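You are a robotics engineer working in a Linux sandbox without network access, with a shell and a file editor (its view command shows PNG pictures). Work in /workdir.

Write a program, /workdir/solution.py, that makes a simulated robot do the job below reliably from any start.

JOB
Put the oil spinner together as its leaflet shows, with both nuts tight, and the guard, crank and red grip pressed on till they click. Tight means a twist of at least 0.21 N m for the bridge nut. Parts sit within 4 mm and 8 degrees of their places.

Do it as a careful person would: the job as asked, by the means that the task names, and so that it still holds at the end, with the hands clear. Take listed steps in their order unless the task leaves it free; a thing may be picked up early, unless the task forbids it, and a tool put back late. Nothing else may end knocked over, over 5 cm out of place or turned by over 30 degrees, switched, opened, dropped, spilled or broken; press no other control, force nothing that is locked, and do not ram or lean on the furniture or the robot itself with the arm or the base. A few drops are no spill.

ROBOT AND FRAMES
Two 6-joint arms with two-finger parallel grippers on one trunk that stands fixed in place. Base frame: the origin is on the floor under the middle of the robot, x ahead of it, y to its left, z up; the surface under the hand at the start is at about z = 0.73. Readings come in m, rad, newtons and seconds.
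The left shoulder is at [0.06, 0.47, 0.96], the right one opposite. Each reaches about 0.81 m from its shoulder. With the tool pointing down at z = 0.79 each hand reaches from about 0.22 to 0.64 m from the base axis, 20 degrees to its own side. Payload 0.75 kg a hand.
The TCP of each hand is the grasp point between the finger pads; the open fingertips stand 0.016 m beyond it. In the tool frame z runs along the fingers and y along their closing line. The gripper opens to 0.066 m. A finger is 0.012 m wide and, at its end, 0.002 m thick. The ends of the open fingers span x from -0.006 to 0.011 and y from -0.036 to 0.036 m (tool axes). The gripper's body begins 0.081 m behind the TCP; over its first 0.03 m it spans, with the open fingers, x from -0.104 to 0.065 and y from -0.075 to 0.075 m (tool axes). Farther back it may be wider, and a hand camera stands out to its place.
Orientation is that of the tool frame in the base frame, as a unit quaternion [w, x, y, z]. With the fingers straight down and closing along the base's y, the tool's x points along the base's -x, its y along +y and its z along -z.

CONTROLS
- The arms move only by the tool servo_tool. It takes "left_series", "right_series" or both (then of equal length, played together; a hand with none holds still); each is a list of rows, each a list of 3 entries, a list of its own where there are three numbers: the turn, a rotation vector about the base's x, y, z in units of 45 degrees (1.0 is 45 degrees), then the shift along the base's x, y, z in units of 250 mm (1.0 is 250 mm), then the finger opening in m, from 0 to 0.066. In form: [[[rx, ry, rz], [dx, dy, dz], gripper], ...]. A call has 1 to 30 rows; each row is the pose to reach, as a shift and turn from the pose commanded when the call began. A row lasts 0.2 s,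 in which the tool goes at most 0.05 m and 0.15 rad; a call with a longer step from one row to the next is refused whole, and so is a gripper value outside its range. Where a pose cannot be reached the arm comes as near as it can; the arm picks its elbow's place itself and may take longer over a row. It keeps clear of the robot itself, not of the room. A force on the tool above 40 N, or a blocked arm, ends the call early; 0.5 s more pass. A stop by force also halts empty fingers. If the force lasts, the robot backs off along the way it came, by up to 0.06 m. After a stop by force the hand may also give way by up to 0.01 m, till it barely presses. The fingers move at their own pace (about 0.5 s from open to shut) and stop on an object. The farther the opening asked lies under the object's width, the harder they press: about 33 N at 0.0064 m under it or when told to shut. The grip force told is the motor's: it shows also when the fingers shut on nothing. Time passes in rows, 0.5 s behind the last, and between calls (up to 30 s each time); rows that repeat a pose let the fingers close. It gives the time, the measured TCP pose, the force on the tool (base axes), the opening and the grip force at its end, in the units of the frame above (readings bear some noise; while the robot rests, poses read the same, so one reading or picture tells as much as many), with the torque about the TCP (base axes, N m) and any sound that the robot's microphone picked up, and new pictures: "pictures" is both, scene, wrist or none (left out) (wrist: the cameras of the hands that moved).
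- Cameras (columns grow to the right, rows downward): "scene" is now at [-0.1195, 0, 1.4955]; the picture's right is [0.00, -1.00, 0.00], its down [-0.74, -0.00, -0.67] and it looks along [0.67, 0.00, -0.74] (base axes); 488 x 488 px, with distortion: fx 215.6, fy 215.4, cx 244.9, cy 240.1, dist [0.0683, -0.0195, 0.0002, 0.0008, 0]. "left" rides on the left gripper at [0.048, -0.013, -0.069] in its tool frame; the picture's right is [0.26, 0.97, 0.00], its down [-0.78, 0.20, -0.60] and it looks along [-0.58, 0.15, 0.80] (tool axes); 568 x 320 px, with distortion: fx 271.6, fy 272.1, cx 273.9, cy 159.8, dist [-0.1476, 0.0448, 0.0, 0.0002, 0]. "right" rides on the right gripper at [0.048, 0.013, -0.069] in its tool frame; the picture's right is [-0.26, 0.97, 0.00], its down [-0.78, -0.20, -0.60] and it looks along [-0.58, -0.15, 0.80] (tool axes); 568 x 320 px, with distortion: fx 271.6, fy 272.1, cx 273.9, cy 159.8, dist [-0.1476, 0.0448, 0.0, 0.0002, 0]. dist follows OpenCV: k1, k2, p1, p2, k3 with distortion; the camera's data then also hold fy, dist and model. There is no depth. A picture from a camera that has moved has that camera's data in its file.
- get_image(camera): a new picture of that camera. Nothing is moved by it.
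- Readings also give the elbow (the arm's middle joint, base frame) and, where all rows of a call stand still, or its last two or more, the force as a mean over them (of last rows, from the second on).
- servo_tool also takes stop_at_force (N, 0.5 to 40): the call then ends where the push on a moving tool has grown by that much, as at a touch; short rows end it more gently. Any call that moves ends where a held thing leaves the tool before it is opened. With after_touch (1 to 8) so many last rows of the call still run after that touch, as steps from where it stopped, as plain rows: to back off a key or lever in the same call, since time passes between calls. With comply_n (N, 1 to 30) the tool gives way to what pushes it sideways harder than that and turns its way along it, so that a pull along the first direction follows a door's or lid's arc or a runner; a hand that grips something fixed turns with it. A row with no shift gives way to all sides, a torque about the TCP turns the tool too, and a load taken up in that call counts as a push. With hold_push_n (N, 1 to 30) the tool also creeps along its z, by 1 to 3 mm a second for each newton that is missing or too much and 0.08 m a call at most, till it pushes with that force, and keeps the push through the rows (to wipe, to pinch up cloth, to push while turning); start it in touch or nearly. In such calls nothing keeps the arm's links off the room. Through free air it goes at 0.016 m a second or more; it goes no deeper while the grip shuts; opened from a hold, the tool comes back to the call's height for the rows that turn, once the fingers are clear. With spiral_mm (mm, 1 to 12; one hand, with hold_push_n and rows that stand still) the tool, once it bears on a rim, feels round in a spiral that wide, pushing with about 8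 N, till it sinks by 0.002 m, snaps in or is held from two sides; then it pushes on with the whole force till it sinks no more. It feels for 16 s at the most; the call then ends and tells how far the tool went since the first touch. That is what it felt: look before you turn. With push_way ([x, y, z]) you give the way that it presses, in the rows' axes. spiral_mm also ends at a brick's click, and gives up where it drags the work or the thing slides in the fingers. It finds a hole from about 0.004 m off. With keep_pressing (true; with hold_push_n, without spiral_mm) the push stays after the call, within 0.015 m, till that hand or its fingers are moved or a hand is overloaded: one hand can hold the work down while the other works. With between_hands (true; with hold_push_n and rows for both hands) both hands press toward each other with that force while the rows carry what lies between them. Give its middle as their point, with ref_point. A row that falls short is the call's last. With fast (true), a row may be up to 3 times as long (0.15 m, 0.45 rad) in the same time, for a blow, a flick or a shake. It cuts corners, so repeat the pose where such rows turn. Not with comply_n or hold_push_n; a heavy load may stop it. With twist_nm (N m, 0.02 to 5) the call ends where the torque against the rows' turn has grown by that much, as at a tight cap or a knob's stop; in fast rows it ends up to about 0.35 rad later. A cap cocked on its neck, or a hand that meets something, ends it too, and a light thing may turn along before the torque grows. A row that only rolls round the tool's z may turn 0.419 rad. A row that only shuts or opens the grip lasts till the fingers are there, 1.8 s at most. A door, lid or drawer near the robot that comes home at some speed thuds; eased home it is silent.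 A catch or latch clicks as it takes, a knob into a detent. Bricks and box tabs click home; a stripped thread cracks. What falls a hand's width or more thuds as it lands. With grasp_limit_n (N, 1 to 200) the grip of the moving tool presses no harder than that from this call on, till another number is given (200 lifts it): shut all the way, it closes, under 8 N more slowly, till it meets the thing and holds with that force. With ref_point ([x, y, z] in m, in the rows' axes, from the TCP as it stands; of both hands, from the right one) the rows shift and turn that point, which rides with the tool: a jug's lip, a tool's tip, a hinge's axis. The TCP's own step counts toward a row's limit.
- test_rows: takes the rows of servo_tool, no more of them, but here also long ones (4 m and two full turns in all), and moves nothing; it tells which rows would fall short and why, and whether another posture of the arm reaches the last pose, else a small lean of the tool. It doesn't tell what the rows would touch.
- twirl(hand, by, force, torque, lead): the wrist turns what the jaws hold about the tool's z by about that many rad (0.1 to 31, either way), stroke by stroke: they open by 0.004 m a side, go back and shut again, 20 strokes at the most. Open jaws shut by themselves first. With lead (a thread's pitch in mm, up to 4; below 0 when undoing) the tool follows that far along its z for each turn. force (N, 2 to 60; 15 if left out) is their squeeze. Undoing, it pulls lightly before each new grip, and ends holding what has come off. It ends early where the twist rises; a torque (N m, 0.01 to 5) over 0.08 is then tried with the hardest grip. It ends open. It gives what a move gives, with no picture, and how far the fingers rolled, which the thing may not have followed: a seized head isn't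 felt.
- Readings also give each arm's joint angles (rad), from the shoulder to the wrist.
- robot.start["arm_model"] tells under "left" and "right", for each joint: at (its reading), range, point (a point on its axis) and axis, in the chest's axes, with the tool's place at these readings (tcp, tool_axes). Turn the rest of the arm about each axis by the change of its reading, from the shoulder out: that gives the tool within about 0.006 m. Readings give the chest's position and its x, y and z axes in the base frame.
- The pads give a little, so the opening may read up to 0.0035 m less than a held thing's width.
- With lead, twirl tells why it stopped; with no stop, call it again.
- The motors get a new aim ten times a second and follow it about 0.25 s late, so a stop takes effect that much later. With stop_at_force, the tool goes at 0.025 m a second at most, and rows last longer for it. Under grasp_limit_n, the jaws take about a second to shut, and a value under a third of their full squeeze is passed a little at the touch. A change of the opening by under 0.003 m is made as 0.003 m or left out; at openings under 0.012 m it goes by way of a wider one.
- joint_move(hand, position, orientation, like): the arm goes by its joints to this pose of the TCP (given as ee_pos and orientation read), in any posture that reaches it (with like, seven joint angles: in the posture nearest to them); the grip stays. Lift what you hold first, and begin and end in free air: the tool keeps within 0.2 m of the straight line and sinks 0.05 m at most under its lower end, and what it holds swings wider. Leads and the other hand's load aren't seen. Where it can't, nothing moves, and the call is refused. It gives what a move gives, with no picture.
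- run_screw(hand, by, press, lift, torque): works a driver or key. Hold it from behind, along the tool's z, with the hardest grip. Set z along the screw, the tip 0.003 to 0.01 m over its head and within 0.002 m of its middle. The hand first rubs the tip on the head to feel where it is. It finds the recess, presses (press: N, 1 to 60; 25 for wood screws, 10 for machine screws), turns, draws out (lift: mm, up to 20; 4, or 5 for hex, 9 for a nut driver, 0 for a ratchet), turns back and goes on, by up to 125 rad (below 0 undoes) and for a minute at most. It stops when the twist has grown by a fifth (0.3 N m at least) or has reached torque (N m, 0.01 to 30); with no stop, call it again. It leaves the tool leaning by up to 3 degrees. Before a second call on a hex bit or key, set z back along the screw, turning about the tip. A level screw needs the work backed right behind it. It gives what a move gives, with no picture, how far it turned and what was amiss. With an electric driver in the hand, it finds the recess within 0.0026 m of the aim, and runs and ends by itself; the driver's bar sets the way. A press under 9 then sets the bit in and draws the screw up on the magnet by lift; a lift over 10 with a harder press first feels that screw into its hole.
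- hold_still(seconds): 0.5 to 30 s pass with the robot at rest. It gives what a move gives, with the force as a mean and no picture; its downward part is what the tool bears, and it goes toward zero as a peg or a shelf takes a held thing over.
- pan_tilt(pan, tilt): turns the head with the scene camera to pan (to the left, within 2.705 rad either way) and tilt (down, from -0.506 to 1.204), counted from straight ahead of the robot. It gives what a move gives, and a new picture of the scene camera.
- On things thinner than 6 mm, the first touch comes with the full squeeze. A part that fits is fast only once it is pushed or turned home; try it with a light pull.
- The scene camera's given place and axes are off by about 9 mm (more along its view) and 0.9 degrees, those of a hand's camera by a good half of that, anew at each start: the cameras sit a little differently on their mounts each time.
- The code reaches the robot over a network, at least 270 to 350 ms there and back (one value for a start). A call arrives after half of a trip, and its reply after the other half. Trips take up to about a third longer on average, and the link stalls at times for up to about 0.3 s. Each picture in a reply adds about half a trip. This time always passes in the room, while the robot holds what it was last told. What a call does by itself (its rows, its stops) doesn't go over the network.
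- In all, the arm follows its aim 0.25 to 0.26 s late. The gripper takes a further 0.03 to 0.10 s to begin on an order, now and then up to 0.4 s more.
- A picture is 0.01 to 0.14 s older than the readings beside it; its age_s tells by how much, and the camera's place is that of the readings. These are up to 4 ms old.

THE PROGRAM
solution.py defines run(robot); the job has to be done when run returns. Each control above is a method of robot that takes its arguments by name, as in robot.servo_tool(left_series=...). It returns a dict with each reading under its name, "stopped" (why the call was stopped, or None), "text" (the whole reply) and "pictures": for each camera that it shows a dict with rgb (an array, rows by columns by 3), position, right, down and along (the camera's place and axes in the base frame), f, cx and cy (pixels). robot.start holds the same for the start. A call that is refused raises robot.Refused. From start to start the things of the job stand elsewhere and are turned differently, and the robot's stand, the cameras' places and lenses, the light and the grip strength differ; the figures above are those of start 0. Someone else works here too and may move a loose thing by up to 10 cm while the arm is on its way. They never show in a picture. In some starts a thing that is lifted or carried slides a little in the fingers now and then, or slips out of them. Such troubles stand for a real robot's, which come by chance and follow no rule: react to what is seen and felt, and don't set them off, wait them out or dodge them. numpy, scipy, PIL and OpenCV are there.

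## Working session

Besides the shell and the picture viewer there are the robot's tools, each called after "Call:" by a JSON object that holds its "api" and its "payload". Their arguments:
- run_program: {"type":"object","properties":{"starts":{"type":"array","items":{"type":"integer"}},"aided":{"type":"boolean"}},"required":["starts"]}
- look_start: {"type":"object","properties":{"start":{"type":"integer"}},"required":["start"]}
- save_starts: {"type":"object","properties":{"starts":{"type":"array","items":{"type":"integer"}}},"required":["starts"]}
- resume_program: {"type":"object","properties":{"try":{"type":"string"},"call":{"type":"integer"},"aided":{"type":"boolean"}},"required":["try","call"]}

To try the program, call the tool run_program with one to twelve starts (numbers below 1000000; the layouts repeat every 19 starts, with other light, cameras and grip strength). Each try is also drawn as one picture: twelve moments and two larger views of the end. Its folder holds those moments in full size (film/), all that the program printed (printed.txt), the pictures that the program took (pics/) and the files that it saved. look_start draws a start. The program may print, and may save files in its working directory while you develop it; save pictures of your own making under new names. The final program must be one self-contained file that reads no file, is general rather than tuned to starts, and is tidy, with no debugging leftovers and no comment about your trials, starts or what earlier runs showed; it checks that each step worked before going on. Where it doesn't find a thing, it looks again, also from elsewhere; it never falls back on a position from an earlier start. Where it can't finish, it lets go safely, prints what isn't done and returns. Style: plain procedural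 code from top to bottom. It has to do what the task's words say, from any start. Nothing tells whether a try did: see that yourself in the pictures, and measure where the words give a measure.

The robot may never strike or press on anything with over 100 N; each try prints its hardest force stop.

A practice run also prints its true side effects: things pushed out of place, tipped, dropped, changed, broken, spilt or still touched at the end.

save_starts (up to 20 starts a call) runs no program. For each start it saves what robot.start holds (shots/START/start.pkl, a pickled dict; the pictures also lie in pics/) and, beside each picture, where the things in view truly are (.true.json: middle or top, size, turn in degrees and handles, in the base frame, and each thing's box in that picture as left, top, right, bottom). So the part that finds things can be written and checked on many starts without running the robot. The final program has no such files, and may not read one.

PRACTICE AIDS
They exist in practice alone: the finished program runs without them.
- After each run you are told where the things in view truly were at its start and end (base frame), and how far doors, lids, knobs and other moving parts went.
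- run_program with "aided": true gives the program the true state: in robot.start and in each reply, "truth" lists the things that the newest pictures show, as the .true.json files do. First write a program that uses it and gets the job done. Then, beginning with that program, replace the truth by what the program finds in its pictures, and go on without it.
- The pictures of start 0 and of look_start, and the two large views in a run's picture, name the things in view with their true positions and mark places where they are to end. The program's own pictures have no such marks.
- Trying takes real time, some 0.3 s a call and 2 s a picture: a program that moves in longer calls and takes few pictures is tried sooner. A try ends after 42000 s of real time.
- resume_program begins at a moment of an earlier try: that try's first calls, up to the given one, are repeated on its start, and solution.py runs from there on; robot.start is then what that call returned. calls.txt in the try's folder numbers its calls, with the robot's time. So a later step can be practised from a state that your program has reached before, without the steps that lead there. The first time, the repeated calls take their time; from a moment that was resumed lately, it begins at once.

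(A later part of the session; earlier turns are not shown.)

```bash
cd /workdir && ls . src dev runs && wc -l src/*.py
```

```text
.:
dev
pics
runs
shots
solution.py
src
start0
tmp

dev:
an6.py
cal_base.py
cal_hand.py
cal_parts.py
crop.py
dv.py
exp1.py
exp2.py
exp3.py
exp4.py
exp5.py
exp6.py
exp7.py
exp8.py
hooks.py
j_find.py
lib0.py
load.py
mk.sh
mont.py
old
show.py
t_plan.py
truth.py
up.py

runs:
002_start1
003_start0
004_start0
005_start0
006_start0
006_start21
007_start21
008_start2
009_start2
010_start2
010_start8
011_start2
012_start2
013_start0

src:
a_math.py
b_solids.py
c_kit.py
d_vision.py
e_state.py
f_plan.py
g_motion.py
h_find.py
   84 src/a_math.py
  156 src/b_solids.py
   89 src/c_kit.py
  185 src/d_vision.py
  225 src/e_state.py
  253 src/f_plan.py
  119 src/g_motion.py
  180 src/h_find.py
 1291 total
```

```bash
cd /workdir && cat src/a_math.py src/b_solids.py src/c_kit.py
```

```text
"""Puts the oil spinner together with two soft arms, guided by the hand cameras.

Every part has a small solid model. The models' outlines are fitted to the pictures,
which gives the places of the parts, of the base and of the hands themselves.
"""
import cv2
import numpy as np
from scipy.ndimage import maximum_filter
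from scipy.spatial import cKDTree
from scipy.spatial.transform import Rotation

MM = 0.001
DEG = np.pi / 180
UP = np.array([0.0, 0.0, 1.0])
HANDS = ('left', 'right')
OTHER = {'left': 'right', 'right': 'left'}


# ---------------------------------------------------------------- frames

def unit(v):
    return v / np.maximum(np.linalg.norm(v, axis=-1, keepdims=True), 1e-12)


def rot(vector):
    return cv2.Rodrigues(np.array(vector, float))[0]


def rotvec(matrix):
    return Rotation.from_matrix(matrix[:3, :3]).as_rotvec()


def frame(place=(0, 0, 0), turn=(0, 0, 0)):
    """A 4 x 4 pose from a place and a rotation (vector or matrix)."""
    pose = np.eye(4)
    pose[:3, :3] = turn if np.ndim(turn) == 2 else rot(turn)
    pose[:3, 3] = place
    return pose


def about_x(angle):
    return frame(turn=(angle, 0, 0))


def about_y(angle):
    return frame(turn=(0, angle, 0))


def about_z(angle):
    return frame(turn=(0, 0, angle))


def inverse(pose):
    return frame(-pose[:3, :3].T @ pose[:3, 3], pose[:3, :3].T)


def carry(pose, points):
    return np.asarray(points) @ pose[:3, :3].T + pose[:3, 3]


def nudged(pose, shift=(0, 0, 0), turn=(0, 0, 0), pivot=None):
    """The pose turned about a pivot (its own origin if none) and shifted, in the outer frame's axes."""
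    pivot = pose[:3, 3] if pivot is None else pivot
    matrix = rot(turn)
    return frame(pivot + matrix @ (pose[:3, 3] - pivot) + shift, matrix @ pose[:3, :3])


def raised(pose, height):
    return frame(pose[:3, 3] + UP * height, pose[:3, :3])


def turn_onto(a, b):
    """The shortest rotation vector that takes direction a to direction b."""
    axis = np.cross(a, b)
    return unit(axis + [1e-12, 0, 0]) * np.arctan2(np.linalg.norm(axis), np.dot(a, b))


def bearing_of(v):
    return np.arctan2(v[1], v[0])


def wrapped(angle):
    return (angle + np.pi) % (2 * np.pi) - np.pi


# ---------------------------------------------------------------- solid models

COLOURS = ('grey', 'green', 'orange', 'yellow', 'red', 'black', 'white')
FACES = np.array([[0, 3, 2, 1], [4, 5, 6, 7], [0, 1, 5, 4], [1, 2, 6, 5], [2, 3, 7, 6], [3, 0, 4, 7]])
BLOCK_EDGES = [(0, 1, 0, 2), (1, 2, 0, 3), (2, 3, 0, 4), (3, 0, 0, 5), (4, 5, 1, 2), (5, 6, 1, 3),
               (6, 7, 1, 4), (7, 4, 1, 5), (0, 4, 5, 2), (1, 5, 2, 3), (2, 6, 3, 4), (3, 7, 4, 5)]


def lathe(colour, profile, x=0.0, y=0.0, kind='solid'):
    """A round solid from its (radius, height) corners in mm, counter-clockwise."""
    corners = np.array(profile, float) * MM
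    step = np.roll(corners, -1, 0) - corners
    at, (r, high), low = np.array([x, y, 0]) * MM, corners.max(0), corners[:, 1].min()
    return {'colour': colour, 'kind': kind, 'corners': corners, 'at': at, 'bounds': at + [(-r, -r, low), (r, r, high)],
            'normals': unit(np.stack([step[:, 1], -step[:, 0]], 1))}


def tube(colour, inner, outer, low, high, x=0.0, y=0.0, bevel=0.0, kind='solid'):
    top = [(outer, high - bevel), (outer - bevel, high)] if bevel else [(outer, high)]
    return lathe(colour, [(inner, low), (outer, low)] + top + [(inner, high)], x, y, kind)


def block(colour, bottom, low, high, top=None, edges=BLOCK_EDGES):
    """A six-sided solid between two rectangles (x0, x1, y0, y1), in mm."""
    points = np.array([(r[i], r[j], z) for r, z in ((bottom, low), (top or bottom, high))
                       for i, j in ((0, 2), (1, 2), (1, 3), (0, 3))], float) * MM
    quads = points[FACES]
    normals = unit(np.cross(quads[:, 2] - quads[:, 0], quads[:, 3] - quads[:, 1]))
    return {'colour': colour, 'kind': 'solid', 'points': points, 'normals': normals,
            'offsets': np.sum(normals * quads[:, 0], 1), 'edges': edges, 'bounds': (points.min(0), points.max(0))}


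def along(a, b, gap):
    count = max(1, int(np.linalg.norm(b - a) / gap))
    return a + np.outer((np.arange(count) + 0.5) / count, b - a)


def block_outline(solid, eye, gap):
    front = solid['normals'] @ eye > solid['offsets']
    for i, j, f, g in solid['edges']:
        if front[f] != front[g]:
            a, b = solid['points'][i], solid['points'][j]
            yield (along(a, b, gap), unit(b - a), solid['normals'][f if front[f] else g],
                   solid['normals'][f] + solid['normals'][g], 1.0)


def lathe_outline(solid, eye, gap):
    corners, normals, at = solid['corners'], solid['normals'], solid['at']
    eye = eye - at
    for i, (r, z) in enumerate(corners):
        before, after = normals[i - 1], normals[i]
        bend = np.arctan2(before[0] * after[1] - before[1] * after[0], before @ after)
        if solid['kind'] == 'hole' and r > corners[0, 0]:
            continue
        if r > 0 and bend > 0.01:
            count = max(8, int(2 * np.pi * r / gap))
            angle = np.arange(count) * 2 * np.pi / count
            out = np.stack([np.cos(angle), np.sin(angle), 0 * angle], 1)
            points = out * r + UP * z
            n0, n1 = out * before[0] + UP * before[1], out * after[0] + UP * after[1]
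            f0, f1 = np.sum(n0 * (eye - points), 1) > 0, np.sum(n1 * (eye - points), 1) > 0
            weight = np.where(f0 != f1, 1.0, 0.4 * (f0 & (bend > 1.2)))
            keep = weight > 0
            yield ((points + at)[keep], np.cross(UP, out)[keep], (n0 * f0[:, None] + n1 * f1[:, None])[keep],
                   (n0 + n1)[keep], weight[keep])
        r1, z1 = corners[(i + 1) % len(corners)]
        if after[0] > 0.3 and abs(z1 - z) > 0.6 * gap:
            cosine = (after[0] * r + after[1] * (z - eye[2])) / (after[0] * np.hypot(eye[0], eye[1]) + 1e-12)
            for side in (-1, 1) if abs(cosine) < 1 else ():
                angle = bearing_of(eye) + side * np.arccos(cosine)
                out = np.array([np.cos(angle), np.sin(angle), 0])
                a, b, normal = at + out * r + UP * z, at + out * r1 + UP * z1, out * after[0] + UP * after[1]
                yield along(a, b, gap), unit(b - a), normal, normal, 1.0


def outline(model, eye, gap):
    """Rows of point, tangent, facing normal, outward direction, weight, colour and solid along a model's edges."""
    rows = [np.zeros((0, 15))]
    for number, solid in enumerate(model):
        for points, tangent, facing, outward, weight in (
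                block_outline if 'points' in solid else lathe_outline)(solid, eye, gap):
            part = np.empty((len(points), 15))
            part[:, :3], part[:, 3:6], part[:, 6:9], part[:, 9:12] = points, tangent, facing, outward
            part[:, 12], part[:, 13], part[:, 14] = weight, COLOURS.index(solid['colour']), number
            rows.append(part)
    return np.concatenate(rows)


def hidden_by(model, points, eye):
    """Which of the points the model hides from the eye (all in the model's frame)."""
    hidden = np.zeros(len(points), bool)
    ray = eye - points + 1e-9
    for solid in model:
        if solid['kind'] != 'solid':
            continue
        if 'points' in solid:
            speed = ray @ solid['normals'].T
            t = (solid['offsets'] - points @ solid['normals'].T) / speed
            hidden |= np.where(speed < 0, t, 0).max(1).clip(0) < np.where(speed > 0, t, 1).min(1).clip(None, 1)
            continue
        p = points - solid['at']
        a, b, c = (ray[:, :2] ** 2).sum(1), (ray[:, :2] * p[:, :2]).sum(1), (p[:, :2] ** 2).sum(1)
        for (r0, z0), (r1, z1) in zip(solid['corners'], np.roll(solid['corners'], -1, 0)):
            if z0 == z1:
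                t = (z0 - p[:, 2]) / ray[:, 2]
                square = a * t * t + 2 * b * t + c
                hidden |= (t > 0) & (t < 1) & ((square - r0 * r0) * (square - r1 * r1) < 0)
            elif r0 + r1 > 0:
                slope = (r1 - r0) / (z1 - z0)
                u, v = r0 + slope * (p[:, 2] - z0), slope * ray[:, 2]
                qa, qb = a - v * v, b - u * v
                disc = qb * qb - qa * (c - u * u)
                for sign in (-1, 1):
                    t = (sign * np.sqrt(np.abs(disc)) - qb) / qa
                    z = p[:, 2] + t * ray[:, 2]
                    hidden |= (disc > 0) & (t > 0) & (t < 1) & ((z - z0) * (z - z1) < 0)
    return hidden



def surface(model, gap=5 * MM):
    """Points strewn over a model's faces."""
    found = []
    for solid in model:
        if 'points' in solid:
            for a, b, c, d in solid['points'][FACES[1:]]:
                for s in np.linspace(0, 1, int(np.linalg.norm(d - a) / gap) + 2):
                    found.append(np.linspace(a + (d - a) * s, b + (c - b) * s, int(np.linalg.norm(b - a) / gap) + 2))
        elif solid['kind'] != 'hole':
            for a, b in zip(solid['corners'], np.roll(solid['corners'], -1, 0)):
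                for r, z in np.linspace(a, b, int(np.linalg.norm(b - a) / gap) + 1, endpoint=False):
                    angle = np.linspace(0, 2 * np.pi, int(2 * np.pi * r / gap) + 3, endpoint=False)
                    found.append(solid['at'] + np.stack([r * np.cos(angle), r * np.sin(angle), z + 0 * angle], 1))
    return np.concatenate(found)


def within(points, low, high):
    return points[:, ((points > low[:, None]) & (points < high[:, None])).all(0)]


def gaps_to(model, pose, cloud, most=30 * MM):
    """For each solid of a model (a round one taken as the ring round it) the gap to a cloud of 3 x n points."""
    bounds = np.array([solid['bounds'] for solid in model]) + [[-most], [most]]
    cloud = within(pose[:3, :3].T @ (cloud - pose[:3, 3:]), bounds[:, 0].min(0), bounds[:, 1].max(0))
    gaps = np.full(len(model), most)
    for k, solid in enumerate(model if cloud.size else ()):
        points = within(cloud, *bounds[k])
        if 'points' in solid:
            beyond = solid['normals'] @ points - solid['offsets'][:, None]
        else:
            (r0, z0), (r1, z1) = solid['corners'].min(0), solid['corners'].max(0)
            r = np.hypot(*(points[:2] - solid['at'][:2, None]))
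            beyond = np.stack([r - r1, r0 - r, points[2] - z1, z0 - points[2]])
        gaps[k] = np.min(np.sqrt((np.maximum(beyond, 0) ** 2).sum(0)) + np.minimum(beyond.max(0), 0), initial=most)
    return gaps


# ---------------------------------------------------------------- the kit and the hand

BOARD, TABLE = 0.738, 0.730
POST = 88.3
NUT = [lathe('black', [(4.25, 0), (13.2, 0), (14.6, 1.4), (14.6, 13.4), (13.2, 14.8), (4.25, 14.8)]),
       tube('yellow', 4.25, 8.75, 14.8, 15)]
NUT_HOLDS = [(0, 0, 11, 29, 0), (0, 0, 13, 29, 0.6), (0, 0, 15, 29, 1.5)]

# In the leaflet's order, all in mm. seat: the part's place on the base, from the foot of the spindle.
# gates: heights at which it meets a guide on its way down. turns: in how many ways it looks the same
# when turned about its axis (0: in any). holds: where the pads can take it (back, aside, up),
# its width there and how much worse that is than the best hold.
KIT = {
    'base': {'turns': 1, 'model': [
        block('green', (-123.4, 74.5, -104.5, 104.5), 3.5, 10.4), tube('green', 0, 44.7, 11, 44, bevel=1.4),
        tube('grey', 0, 4.85, 44, 112.7, bevel=2), tube('black', 18, 21.5, 11, 16, -95.5),
        *[tube('grey', 0, 6.9, 11, 151.6, 0, y) for y in (POST, -POST)],
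        *[tube('grey', 0, 3.7, 151.6, 178, 0, y, bevel=1.5) for y in (POST, -POST)],
        *[tube('grey', 0, 2.5, 11, 58.5, -73.4, y, bevel=1.2) for y in (10.7, -10.7)]]},
    'cup': {'seat': (-95.5, 0, 12), 'gates': (50, 16), 'turns': 0, 'holds': [(0, 0, 20, 35, 0)], 'model': [
        lathe('yellow', [(0, 0), (15.9, 0), (17.6, 27), (14.5, 27), (14.5, 3), (0, 3)])]},
    'pan': {'seat': (0, 0, 44), 'gates': (113, 59), 'turns': 1,
            'holds': [(0, 0, 14, 21.6, 0), (0, 0, 16, 21.6, 0.8), (0, 66.2, 16, 3, 3), (0, -66.2, 16, 3, 3)], 'model': [
        lathe('grey', [(10.8, 0), (67.7, 0), (67.7, 28), (64.8, 28), (64.8, 3), (10.8, 3)]),
        tube('grey', 5.4, 10.8, 0, 14.3), block('grey', (-93.8, -67, -6.8, 6.8), 0, 9.2)]},
    'bush': {'seat': (0, 0, 58.3), 'gates': (113,), 'turns': 0, 'holds': [(0, 0, 11, 26, 0), (0, 0, 13, 26, 0.6)],
             'model': [tube('white', 5.45, 13, 0.3, 13.9)]},
    'basket': {'seat': (0, 0, 72.3), 'gates': (113,), 'turns': 0,
               'holds': [(0, 0, 75, 11.8, 0), (0, 0, 90, 11.8, 0.6)], 'model': [
        lathe('grey', [(0, 0), (53.3, 0), (54, 48.6), (51.6, 48.6), (51.6, 3), (0, 3)]),
        tube('grey', 0, 10, 3, 46), tube('grey', 0, 5.9, 46, 118, bevel=1.5)]},
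    'guard': {'seat': (0, 0, 64.6), 'gates': (121, 72), 'turns': 0,
              'holds': [(0, side, up, 2.1, 0.3 * (up - 57)) for side in (66.4, -66.4) for up in (57, 60)], 'model': [
        lathe('orange', [(69, 0), (72.7, 0), (72.7, 11.6), (65.3, 11.6), (65.3, 7.4), (69, 7.4)]),
        tube('grey', 65.3, 67.4, 11.6, 66, kind='clear')]},
    'lid': {'seat': (0, 0, 124.1), 'gates': (190,), 'turns': 0, 'holds': [(0, 0, 21, 33.8, 0)], 'model': [
        lathe('orange', [(16.9, 0), (63, 0), (63, 6.5), (67.6, 6.5), (67.6, 9.7), (16.9, 9.7)]),
        tube('orange', 7.4, 16.9, 0, 24)]},
    'bridge': {'seat': (0, 0, 151.6), 'gates': (190, 178), 'turns': 2,
               'holds': [(back, 0, up, 33.8, (back / 40) ** 2 + 0.4 * (up - 11))
                         for back in (0, 25, 45, 60) for up in (11, 13, 15)], 'model': [
        block('green', (-16.9, 16.9, -103.5, 103.5), 0.3, 11.7),
        *[tube('green', r, r + 3, 0, 12, 0, y, kind='hole') for r, y in ((10.5, 0), (4.8, POST), (4.8, -POST))]]},
    'right nut': {'seat': (0, -POST, 163.6), 'gates': (178,), 'turns': 0, 'holds': NUT_HOLDS, 'model': NUT},
    'left nut': {'seat': (0, POST, 163.6), 'gates': (178,), 'turns': 0, 'holds': NUT_HOLDS, 'model': NUT},
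    'bearing': {'seat': (0, 0, 150.8), 'gates': (190,), 'turns': 0, 'lying': 100,
                'holds': [(0, 0, 17, 30, 0), (0, 0, 13, 30, 1), (0, 0, 10.5, 30, 1.5)], 'model': [
        lathe('yellow', [(6.55, 0), (8.6, 0), (9.7, 1.5), (9.7, 12.8), (15, 12.8), (15, 20.8), (6.55, 20.8)])]},
    'crank': {'seat': (0, 0, 174), 'gates': (190,), 'turns': 1,
              'holds': [(0, 0, 13, 27.6, 0), (0, 0, 21, 27.6, 1.5)], 'model': [
        tube('black', 0, 13.8, 0, 19.5, bevel=1), block('black', (9, 59.3, -9.8, 9.8), 1.5, 11),
        tube('grey', 0, 3.9, 11, 28, 48.7, bevel=1.2)]},
    'grip': {'seat': (48.7, 0, 186), 'gates': (202,), 'turns': 0, 'lying': 85, 'holds': [(0, 0, 26, 24.2, 0)], 'model': [
        lathe('red', [(0, 0), (9, 0), (10, 1.2), (10.01, 17.3), (12.15, 24.4), (11.95, 30), (8.6, 33), (0, 33)])]},
}
PARTS = list(KIT)[1:]
NUTS = ('right nut', 'left nut')
SMALL = ('cup', 'bush', 'bearing', 'grip') + NUTS
CLOUDS = {name: surface(KIT[name]['model']) for name in KIT}
MIDDLES = {name: (cloud.min(0) + cloud.max(0)) / 2 for name, cloud in CLOUDS.items()}
GRASPS = {}
SIZES = {name: np.linalg.norm(cloud - MIDDLES[name], axis=1).max() for name, cloud in CLOUDS.items()}

# The hand in its tool frame. A finger's sections: z, x from and to, y from and to (outward from the pad).
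PAD = np.array([3.2, 0, 8.5]) * MM
WIDE = 0.066
FINGER = [(15.3, -1.5, 8.5, 0, 1.8), (-22, -14.5, 16, 3.6, 17.9), (-48, -26, 28, 4, 26), (-79, -26, 26, 4, 26)]
HAND_BODY = [block('black', (-22, 21, -75, 75), -110, -79), block('black', (-39, 22, -26, 26), -165, -88),
             block('black', (20, 65, -23, 23), -91, -68), block('black', (-105, -39, -27, 27), -140, -93),
             block('black', (-36, 36, -36, 36), -230, -150)]
FOREARM_BODY = [block('black', (-32, 32, -32, 32), 0, 300)]
ROBOT_CLOUD = surface([block('black', (90, 174, -600, 600), 790, 834)]
                      + [tube('black', 0, 75, 833, 990, 60, y) for y in (470, -470)], 12 * MM)


def fingers(opening, pieces=3):
    """The two fingers as blocks, from the tips upward."""
    solids = []
    for low, high in zip(FINGER[1:pieces + 1], FINGER):
        for side in (1, -1):
            bottom, top = [(x0, x1, *sorted(side * (opening / 2 / MM + y) for y in span))
                           for _, x0, x1, *span in (low, high)]
            solids.append(block('black', bottom, low[0], high[0], top, BLOCK_EDGES[4:] if high[0] > 0 else []))
    return solids


HAND_CORNERS = np.concatenate([solid['points'] for solid in fingers(0) + HAND_BODY])
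```

```bash
cd /workdir && cat src/d_vision.py src/e_state.py
```

```text
# ---------------------------------------------------------------- fitting models to pictures

def project(view, points):
    """Pixels of points given in the camera's frame."""
    k1, k2, p1, p2, k3 = view['dist']
    depth = np.maximum(points[..., 2], 1e-4)
    x, y = np.clip(points[..., 0] / depth, -1.8, 1.8), np.clip(points[..., 1] / depth, -1.8, 1.8)
    r2 = x * x + y * y
    gain = 1 + r2 * (k1 + r2 * (k2 + r2 * k3))
    return np.stack([x * gain + 2 * p1 * x * y + p2 * (r2 + 2 * x * x),
                     y * gain + p1 * (r2 + 2 * y * y) + 2 * p2 * x * y], -1) * view['focal'] + view['centre']


def in_sight(view, points):
    """Which points (in the camera's frame) fall into the picture and beside the hand's own fingers."""
    pixel = project(view, points)
    height, width = view['open'].shape
    inside = (points[..., 2] > 0.02) & (pixel > 4).all(-1) & (pixel < (width - 5, height - 5)).all(-1)
    inside[inside] = view['open'][pixel[inside][:, 1].astype(int), pixel[inside][:, 0].astype(int)]
    return inside


def ramp(value, low, high):
    return np.clip((value - low) / (high - low), 0, 1)


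def colour_maps(image):
    """How well each pixel suits each of COLOURS, from 0 to 1."""
    hue, sat, val = cv2.split(cv2.cvtColor(cv2.GaussianBlur(image, (0, 0), 0.8) + 2, cv2.COLOR_RGB2HSV))
    hue = np.where(hue > 300, hue - 360, hue)
    maps = {'grey': ramp(sat, 0.6, 0.4),
            'green': ramp(hue, 100, 125) * ramp(hue, 195, 175) * ramp(sat, 0.2, 0.35),
            'orange': ramp(hue, 8, 15) * ramp(hue, 38, 32) * ramp(sat, 0.5, 0.65),
            'yellow': ramp(hue, 28, 35) * ramp(hue, 70, 58) * ramp(sat, 0.55, 0.72),
            'red': ramp(hue, -20, -10) * ramp(hue, 16, 10) * ramp(sat, 0.5, 0.65),
            'black': ramp(val, 90, 50) * ramp(sat, 0.7, 0.5),
            'white': ramp(sat, 0.35, 0.22) * ramp(val, 50, 100)}
    return np.stack([maps[name] for name in COLOURS]).astype(np.float32)


def new_view(picture):
    image = picture['rgb'].astype(np.float32)
    return {'image': image, 'colours': colour_maps(image), 'maps': {}, 'open': np.ones(image.shape[:2], bool),
            'focal': np.array([picture['f'], picture.get('fy', picture['f'])]),
            'centre': np.array([picture['cx'], picture['cy']]), 'dist': picture.get('dist', np.zeros(5))}


def search_maps(view, spread):
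    """Edge strength in eight directions, then the colour maps, smeared over about 'spread' pixels."""
    if 'edges' not in view:
        soft = cv2.GaussianBlur(np.log(view['image'] + 20), (0, 0), 0.7)
        gx, gy = cv2.Sobel(soft, -1, 1, 0) / 8, cv2.Sobel(soft, -1, 0, 1) / 8
        xx, xy, yy = (gx * gx).sum(2), (gx * gy).sum(2), (gy * gy).sum(2)
        slope = [np.sqrt(np.abs(xx * np.cos(a) ** 2 + xy * np.sin(2 * a) + yy * np.sin(a) ** 2)).astype(np.float32)
                 for a in np.arange(8) * np.pi / 8]
        across = [np.maximum(slope[i] - 1.5 * slope[i - 4] - 0.005, 0) for i in range(8)]
        view['edges'] = [g / (g + 0.04) for g in across]
    if spread not in view['maps']:
        disc = cv2.getStructuringElement(cv2.MORPH_ELLIPSE, (2 * int(spread * 0.7) + 1,) * 2)
        edges = [cv2.GaussianBlur(cv2.dilate(e, disc), (0, 0), spread * 0.6) for e in view['edges']]
        edges = [e - 0.7 * cv2.blur(e, (int(6 * spread) + 9,) * 2) for e in edges]
        view['maps'][spread] = np.stack(edges + [cv2.GaussianBlur(c, (0, 0), spread * 0.6) for c in view['colours']])
    return view['maps'][spread]


def visible_edges(items, poses, gap_px):
    """For each item (view, model, weight) the edge points that its picture should show."""
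    outlines = []
    for (view, model, weight), pose in zip(items, poses):
        eye = inverse(pose)[:3, 3]
        rows = outline(model if weight else [], eye, gap_px * max(np.linalg.norm(eye), 0.07) / view['focal'][0])
        outlines.append(rows[in_sight(view, carry(pose, rows[:, :3]))])
    owner = np.concatenate([np.full(len(rows), k) for k, rows in enumerate(outlines)])
    lifted = np.concatenate([carry(pose, rows[:, :3] + rows[:, 6:9] * 0.3 * MM) for rows, pose in zip(outlines, poses)])
    seen = np.ones(len(owner), bool)
    for (view, model, _), pose in zip(items, poses):
        test, back = seen & np.array([item[0] is view for item in items])[owner], inverse(pose)
        seen[test] = ~hidden_by(model, carry(back, lifted[test]), back[:3, 3])
    found = []
    for k, ((view, _, weight), pose) in enumerate(zip(items, poses)):
        rows = outlines[k][seen[owner == k]]
        points = carry(pose, rows[:, :3])
        pixel = project(view, points)
        tangent = project(view, points + rows[:, 3:6] @ pose[:3, :3].T * 1e-4) - pixel
        outward = project(view, points + rows[:, 9:12] @ pose[:3, :3].T * 1e-4) - pixel
        normal = unit(tangent)[:, ::-1] * (1, -1)
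        normal *= np.where(np.sum(normal * outward, 1) < 0, -1, 1)[:, None]
        length = np.linalg.norm(tangent, axis=1) * points[:, 2] / (1e-4 * view['focal'][0])
        moves = [axis + 0 * points for axis in np.eye(3)] + [np.cross(axis, points - pose[:3, 3]) for axis in np.eye(3)]
        found.append({'pixel': pixel, 'normal': normal, 'colour': rows[:, 13].astype(int), 'solid': rows[:, 14],
                      'weight': weight * rows[:, 12] * np.minimum(length, 1),
                      'slope': (project(view, points + np.array(moves) * 1e-5) - pixel).transpose(1, 2, 0) / 1e-5})
    return found


def suitability(view, edges, moves, spread):
    """How well an outline suits the picture's edges and colours after each of some small moves (6 x n)."""
    maps = search_maps(view, spread)
    height, width = maps.shape[1:]
    u, v = [edges['pixel'][:, k, None].astype(np.float32) + 0.5
            + edges['slope'][:, k].astype(np.float32) @ moves.astype(np.float32) for k in (0, 1)]
    direction = np.round(np.arctan2(*edges['normal'].T[::-1]) / (np.pi / 8)).astype(int) % 8
    total = 0
    for layer, side, gain in ((direction, 0, 1.0), (8 + edges['colour'], -1, 0.5), (8 + edges['colour'], 1, -0.3)):
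        step = (edges['normal'] * side * (1.5 + 0.5 * spread)).astype(np.float32)
        index = (np.clip(u + step[:, :1], 0, width - 1).astype(np.int32)
                 + width * (np.clip(v + step[:, 1:], 0, height - 1).astype(np.int32) + height * layer[:, None]))
        total = total + gain * edges['weight'].astype(np.float32) @ maps.take(index)
    return total


def coarse_fit(items, poses_of, twists, spreads):
    """Random search, ever narrower, for the x at which edges and colours suit the pictures best."""
    random = np.random.default_rng(0)
    x = np.zeros(twists.shape[2])
    scatter = np.eye(len(x)) * 1.2
    for spread in spreads:
        found, origin = visible_edges(items, poses_of(x), 6), x
        amount = sum(edges['weight'].sum() for edges in found) + 1e-9
        for _ in range(2):
            tries = x + random.standard_normal((700, len(x))) @ scatter.T
            tries[0] = x
            score = sum(suitability(item[0], edges, twist @ (tries - origin).T, spread) / amount
                        for item, edges, twist in zip(items, found, twists) if len(edges['pixel']))
            best = tries[np.argsort(0.002 * (tries ** 2).sum(1) - score)[:30]]
            x = best[:6].mean(0)
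            scatter = np.linalg.cholesky(0.8 * (best - x).T @ (best - x) / 30 + 0.2 * scatter @ scatter.T)
    return x


def nearest_edges(view, edges, reach):
    """Along each edge point's normal: the offset to the likeliest edge in the picture, and its clearness."""
    half = int(2.5 * reach) + 3
    steps = np.arange(-half, half + 0.1, 0.5)
    line = edges['pixel'][:, None] + edges['normal'][:, None] * steps[:, None]
    tangent = (edges['normal'][:, ::-1] * (1, -1))[:, None]
    strip = sum(cv2.remap(view['image'], (line + tangent * k).astype(np.float32), None, cv2.INTER_CUBIC,
                          borderMode=cv2.BORDER_REPLICATE) for k in (-1.2, 0, 1.2)) / 3
    change = strip[:, 3:] - strip[:, :-3]
    slope = np.sqrt((change ** 2).sum(2) + 3 * ((change - change.mean(2, keepdims=True)) ** 2).sum(2))
    left, mid, right = slope[:, :-2], slope[:, 1:-1], slope[:, 2:]
    offset = steps[2:-3] + 0.25 + np.clip(0.25 * (right - left) / np.maximum(2 * mid - left - right, 1e-6), -0.3, 0.3)
    floor = 5 + 0.08 * strip[:, 2:-3].mean(2)
    clear = mid ** 2 / (mid ** 2 + floor ** 2) * ((mid >= left) & (mid > right))
    pick = np.argmax(clear * mid ** 0.5 * np.exp(-0.5 * (offset / reach) ** 2), 1)[:, None]
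    return np.take_along_axis(offset, pick, 1)[:, 0], np.take_along_axis(clear, pick, 1)[:, 0]


def fit(items, poses_of, size, spreads=(6, 3, 1.5)):
    """Finds the x (in units of its expected scatter) for which the items' outlines lie on the pictures' edges.

    poses_of(x) gives each item's pose in its camera's frame. Returns x, its covariance and, for each item,
    how much outline is in view, how much of that lies on an edge and how much has its colour.
    """
    before = np.array(poses_of(np.zeros(size)))
    change = (np.array([poses_of(step) for step in np.eye(size) * 1e-3]) - before) / 1e-3
    spin = change[..., :3, :3] @ before[:, :3, :3].transpose(0, 2, 1)
    twists = np.concatenate([change[..., :3, 3], spin[..., [2, 0, 1], [1, 2, 0]]], 2).transpose(1, 2, 0)
    effect = np.concatenate([twist * [[1], [1], [1], [0.05], [0.05], [0.05]]
                             for twist, item in zip(twists, items) if item[2]])
    strengths, ways = np.linalg.svd(effect, full_matrices=False)[1:]
    ways = ways[:max(1, np.sum(strengths > 1 * MM))].T
    x = ways @ coarse_fit(items, lambda few: poses_of(ways @ few), twists @ ways, spreads)
    for reach in (2.5, 2.0, 1.5, 1.2, 1.2, 1.2):
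        normal_matrix, pull, marks = np.eye(size), -x, np.zeros((len(items), 3))
        for (view, _, _), edges, twist, mark in zip(items, visible_edges(items, poses_of(x), 3), twists, marks):
            if len(edges['pixel']) < 2:
                continue
            offset, clear = nearest_edges(view, edges, reach)
            weight = edges['weight'] * clear / (1 + (offset / (0.7 * reach)) ** 2) ** 2
            rows = np.c_[np.einsum('ij,ijk->ik', edges['normal'], edges['slope']), offset,
                         edges['normal'], np.ones(len(offset))]
            for solid in np.unique(edges['solid']):
                # Each solid may look a little shifted or swollen; the last three columns take that up.
                sums = rows.T @ (rows * (weight * (edges['solid'] == solid))[:, None])
                sums /= 1 + sums[9, 9] / 80
                sums = sums[:7, :7] - sums[:7, 7:] @ np.linalg.solve(sums[7:, 7:] + np.diag([16, 16, 4]), sums[7:, :7])
                normal_matrix = normal_matrix + twist.T @ sums[:6, :6] @ twist
                pull = pull + twist.T @ sums[:6, 6]
            u, v = np.round(edges['pixel'] - 2 * edges['normal']).astype(int).T
            mark[:] = edges['weight'] @ np.c_[rows[:, 9], clear * np.exp(-0.3 * offset ** 2),
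                                              view['colours'][edges['colour'], v, u]]
        x = x + np.linalg.solve(normal_matrix, pull)
    return x, np.linalg.inv(normal_matrix), marks


# ---------------------------------------------------------------- the arms and what is known of the room

SHOULDER = {'left': np.array([0.06, 0.47, 0.96]), 'right': np.array([0.06, -0.47, 0.96])}
MIRROR = {'left': np.array([-1, 1, 1, -1, 1, -1.0]), 'right': np.ones(6)}
UPPER_ARM, FOREARM, HAND_LENGTH, BEND = 0.3059, 0.3, 0.1997, 0.196
LOWEST = np.array([-3.054, -1.815, 0.035, -3.054, -1.8326, -3.054])
HIGHEST = np.array([3.054, 1.2217, 3.1067, 3.054, 2.199, 3.054])

# How far an arm's readings may be off: joint offsets, shift of the arm, fixed error of the tool,
# error of the tool that changes with the posture, sag of the shoulder.
ARM_SCATTER = np.r_[np.array([1.2, 0.6, 0.6, 3, 2, 3]) * DEG, [4 * MM] * 3, [0.7 * MM] * 3, [0.3 * DEG] * 3,
                    [0.5 * MM] * 3, [0.15 * DEG] * 3, 0.7 * DEG]

# All errors and places form one estimate with one covariance; SLOTS tells whose rows are which.
SLOTS = {**{hand: np.arange(22) + 22 * k for k, hand in enumerate(HANDS)},
         **{name: np.arange(6) + 44 + 6 * k for k, name in enumerate(KIT)}}
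COVARIANCE = np.zeros((44 + 6 * len(KIT),) * 2)
ARMS = {}       # hand -> readings, errors, camera mount and last command
THINGS = {}     # name -> 'on' (table, base or a hand) and 'pose' (in the frame of that)
ROOM = {}       # the robot, the places to keep out of, the sounds heard


def forearm_pose(hand, joints):
    q = joints * MIRROR[hand]
    return frame(SHOULDER[hand], UP * q[0]) @ about_y(q[1] + BEND) @ frame(UP * UPPER_ARM, (0, q[2] - BEND, 0))


def forward(hand, joints):
    q = joints * MIRROR[hand]
    return (forearm_pose(hand, joints) @ frame(UP * FOREARM, UP * q[3]) @ about_y(q[4])
            @ frame(UP * HAND_LENGTH, UP * q[5]))


def backward(hand, poses):
    """The joints, elbow up and wrist bent forward, for one pose or many; the arm is straight where it is too far."""
    x, y, z = np.moveaxis(poses[..., :3, 3] - poses[..., :3, 2] * HAND_LENGTH - SHOULDER[hand], -1, 0)
    bend = np.arccos(np.clip((x * x + y * y + z * z - UPPER_ARM ** 2 - FOREARM ** 2) / (2 * UPPER_ARM * FOREARM), -1, 1))
    lean = np.arctan2(np.hypot(x, y), z) - np.arctan2(FOREARM * np.sin(bend), UPPER_ARM + FOREARM * np.cos(bend))
    waist = np.arctan2(y, x)
    a, b = waist[..., None], (lean + bend)[..., None]
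    ahead = np.cos(a) * poses[..., 0, :3] + np.sin(a) * poses[..., 1, :3]
    aside = np.cos(a) * poses[..., 1, :3] - np.sin(a) * poses[..., 0, :3]
    under = np.cos(b) * ahead - np.sin(b) * poses[..., 2, :3]
    along_arm = np.sin(b) * ahead + np.cos(b) * poses[..., 2, :3]
    return MIRROR[hand] * np.stack([waist, lean - BEND, bend + BEND, np.arctan2(aside[..., 2], under[..., 2]),
                                    np.arccos(np.clip(along_arm[..., 2], -1, 1)),
                                    np.arctan2(along_arm[..., 1], -along_arm[..., 0])], -1)


def joint_errors(errors, joints):
    stretch = 0.5 * (np.sin(joints[..., 1:2] + BEND) + np.sin(joints[..., 1:2] + joints[..., 2:3])) - 0.5
    return errors[:6] + stretch * (0, errors[21], 0, 0, 0, 0)


def tool_error(errors):
    return frame(errors[9:12] + errors[15:18], errors[12:15] + errors[18:21])


def tool_pose(hand, arm=None, change=0):
    """Where the tool truly is at the arm's readings."""
    arm, errors = arm or ARMS[hand], ARMS[hand]['errors'] + change
    return (frame(errors[6:9]) @ forward(hand, arm['joints'] + joint_errors(errors, arm['joints']))
            @ arm['rest'] @ tool_error(errors))


def joints_for(hand, pose):
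    """The readings at which the tool truly has this pose."""
    errors = ARMS[hand]['errors']
    joints = backward(hand, frame(-errors[6:9]) @ pose @ inverse(tool_error(errors)))
    return joints - joint_errors(errors, joints)


def pose_at(hand, joints):
    return tool_pose(hand, {'joints': joints, 'rest': np.eye(4)})


def take_readings(reply):
    for hand, arm in ARMS.items():
        if hand + '_joint angles' in reply:
            w, x, y, z = reply[hand + '_orientation']
            read = frame(reply[hand + '_ee_pos'], Rotation.from_quat([x, y, z, w]).as_matrix())
            arm['joints'] = np.delete(np.array(reply[hand + '_joint angles']), 2)
            arm['rest'] = inverse(forward(hand, arm['joints'])) @ read
            arm['opening'] = reply[hand + '_opening']
            arm['force'] = np.array(reply.get(hand + '_mean force', reply[hand + '_ft_force']))
            arm['torque'] = np.array(reply[hand + '_wrist_torque'])
    return reply


def holding(hand):
    return next((name for name, thing in THINGS.items() if thing['on'] == hand), None)


def things_on(support):
    return [name for name, thing in THINGS.items() if thing['on'] == support]


def varied(name, change):
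    """A thing's pose on its support, shifted and turned (about the pads, or its middle)."""
    thing = THINGS[name]
    pivot = PAD if thing['on'] in HANDS else carry(thing['pose'], MIDDLES[name])
    return nudged(thing['pose'], change[SLOTS[name][:3]], change[SLOTS[name][3:]], pivot)


def pose_of(name, tools=None, change=np.zeros(len(COVARIANCE))):
    support = THINGS[name]['on']
    if support in HANDS:
        return (tools[support] if tools else tool_pose(support)) @ varied(name, change)
    return (pose_of('base', tools, change) if support == 'base' else np.eye(4)) @ varied(name, change)


def middle_of(name):
    return carry(pose_of(name), MIDDLES[name])


def doubt(name, shift, turn):
    """Allows for a thing to have moved by so many mm and degrees, along and about its support's axes."""
    COVARIANCE[SLOTS[name], SLOTS[name]] += np.r_[np.ones(3) * shift * MM, np.ones(3) * turn * DEG] ** 2 + 1e-12


def believe(name, support, pose, shift, turn):
    THINGS[name] = {'on': support, 'pose': pose}
    COVARIANCE[SLOTS[name]] = COVARIANCE[:, SLOTS[name]] = 0
    doubt(name, shift, turn)


def hand_view(hand):
    """A new picture of a hand's camera, with the readings that go with it and the hand's own fingers masked."""
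    view = new_view(ROOM['robot'].get_image(camera=hand)['pictures'][hand])
    view.update(hand=hand, arms={each: dict(ARMS[each]) for each in HANDS})
    mask_fingers(view)
    return view


def scene_view():
    picture = ROOM['robot'].get_image(camera='scene')['pictures']['scene']
    left, _, right = np.linalg.svd(np.stack([picture['right'], picture['down'], picture['along']], 1))
    return {**new_view(picture), 'pose': frame(picture['position'], left @ right)}


def forget_postures(view):
    """Lets what was learnt of the tools' passing errors fade by how far the arms have moved since."""
    for hand, arm in ARMS.items():
        joints, rows = view['arms'][hand]['joints'], SLOTS[hand][15:21]
        keep = np.exp(-np.abs(joints - arm['seen at']) @ (2, 2, 2, 1, 1, 0.5) - 0.02)
        COVARIANCE[rows] *= keep
        COVARIANCE[:, rows] *= keep
        COVARIANCE[rows, rows] += (1 - keep ** 2) * ARM_SCATTER[15:21] ** 2
        arm['errors'][15:21] *= keep
        arm['seen at'] = joints


def mask_fingers(view):
    covered = np.zeros(view['open'].shape, np.uint8)
    for solid in fingers(view['arms'][view['hand']]['opening']):
        corners = carry(inverse(ARMS[view['hand']]['mount']), solid['points'])
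        slices = np.linspace(corners[:4], corners[4:], 5)
        for pair in np.concatenate([slices[:-1], slices[1:]], 1):
            if pair[:, 2].min() > 0.01:
                cv2.fillConvexPoly(covered, cv2.convexHull(project(view, pair).astype(np.int32)), 1)
    view['open'] = cv2.dilate(covered, np.ones((7, 7), np.uint8)) == 0


def camera_pose(view):
    if 'hand' not in view:
        return view['pose']
    return tool_pose(view['hand'], view['arms'][view['hand']]) @ ARMS[view['hand']]['mount']


def in_line(eye, name, other):
    """Whether the other thing may hide some of the named one."""
    a, b = middle_of(name) - eye, middle_of(other) - eye
    far, near = np.linalg.norm(a), np.linalg.norm(b)
    return (near - SIZES[other] < far + SIZES[name]
            and np.linalg.norm(a / far - b / near) < 1.2 * (SIZES[name] / far + SIZES[other] / near))


def weigh(views, names, spreads=(6, 3, 1.5)):
    """Fits the named things, and with them the arms' errors, to hand pictures; changes nothing yet."""
    entries, rows = [], [SLOTS[name] for name in names]
    for k, view in enumerate(views):
        eye, other = camera_pose(view)[:3, 3], OTHER[view['hand']]
        entries += [(k, name, KIT[name]['model'], float(name in names)) for name in THINGS
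                    if any(in_line(eye, wanted, name) for wanted in names)]
        at_work = np.linalg.norm(tool_pose(other, view['arms'][other])[:3, 3] - eye) < 0.3
        entries += [(k, other, fingers(view['arms'][other]['opening']) + HAND_BODY, 0.5)] * int(at_work)
        rows += [SLOTS[view['hand']]] + [SLOTS[other]] * int(at_work or holding(other) in names)
    rows = np.unique(np.concatenate(rows))
    root = np.linalg.cholesky(COVARIANCE[np.ix_(rows, rows)])
    basis = np.linalg.solve(root, COVARIANCE[rows]).T

    def poses_of(x):
        change = basis @ x
        tools = [{hand: tool_pose(hand, view['arms'][hand], change[SLOTS[hand]]) for hand in HANDS} for view in views]
        eyes = [inverse(both[view['hand']] @ ARMS[view['hand']]['mount']) for both, view in zip(tools, views)]
        return [eyes[k] @ (tools[k][name] if name in HANDS else pose_of(name, tools[k], change))
                for k, name, _, _ in entries]

    x, covariance, marks = fit([(views[k], model, weight) for k, _, model, weight in entries],
                               poses_of, len(rows), spreads)
    scores = {}
    for name in names:
        amount, edge, colour = marks[[entry[1] == name for entry in entries]].sum(0)
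        scores[name] = edge / (amount + 6) * min(1, 0.3 + colour / (amount + 1e-9))
    return {'change': basis @ x, 'learnt': basis @ (np.eye(len(x)) - covariance) @ basis.T, 'scores': scores,
            'surprise': x @ x}


def adopt(trial):
    for hand in HANDS:
        ARMS[hand]['errors'] = ARMS[hand]['errors'] + trial['change'][SLOTS[hand]]
    for name in THINGS:
        THINGS[name]['pose'] = varied(name, trial['change'])
    COVARIANCE[:] -= trial['learnt']


def observe(views, names, least=0.45, spreads=(6, 3, 1.5)):
    """Learns from the pictures if they show the first of the named things about where it is thought to be."""
    forget_postures(views[-1])
    trial = weigh(views, names, spreads)
    if trial['scores'][names[0]] >= least:
        adopt(trial)
    return trial['scores'][names[0]] >= least
```

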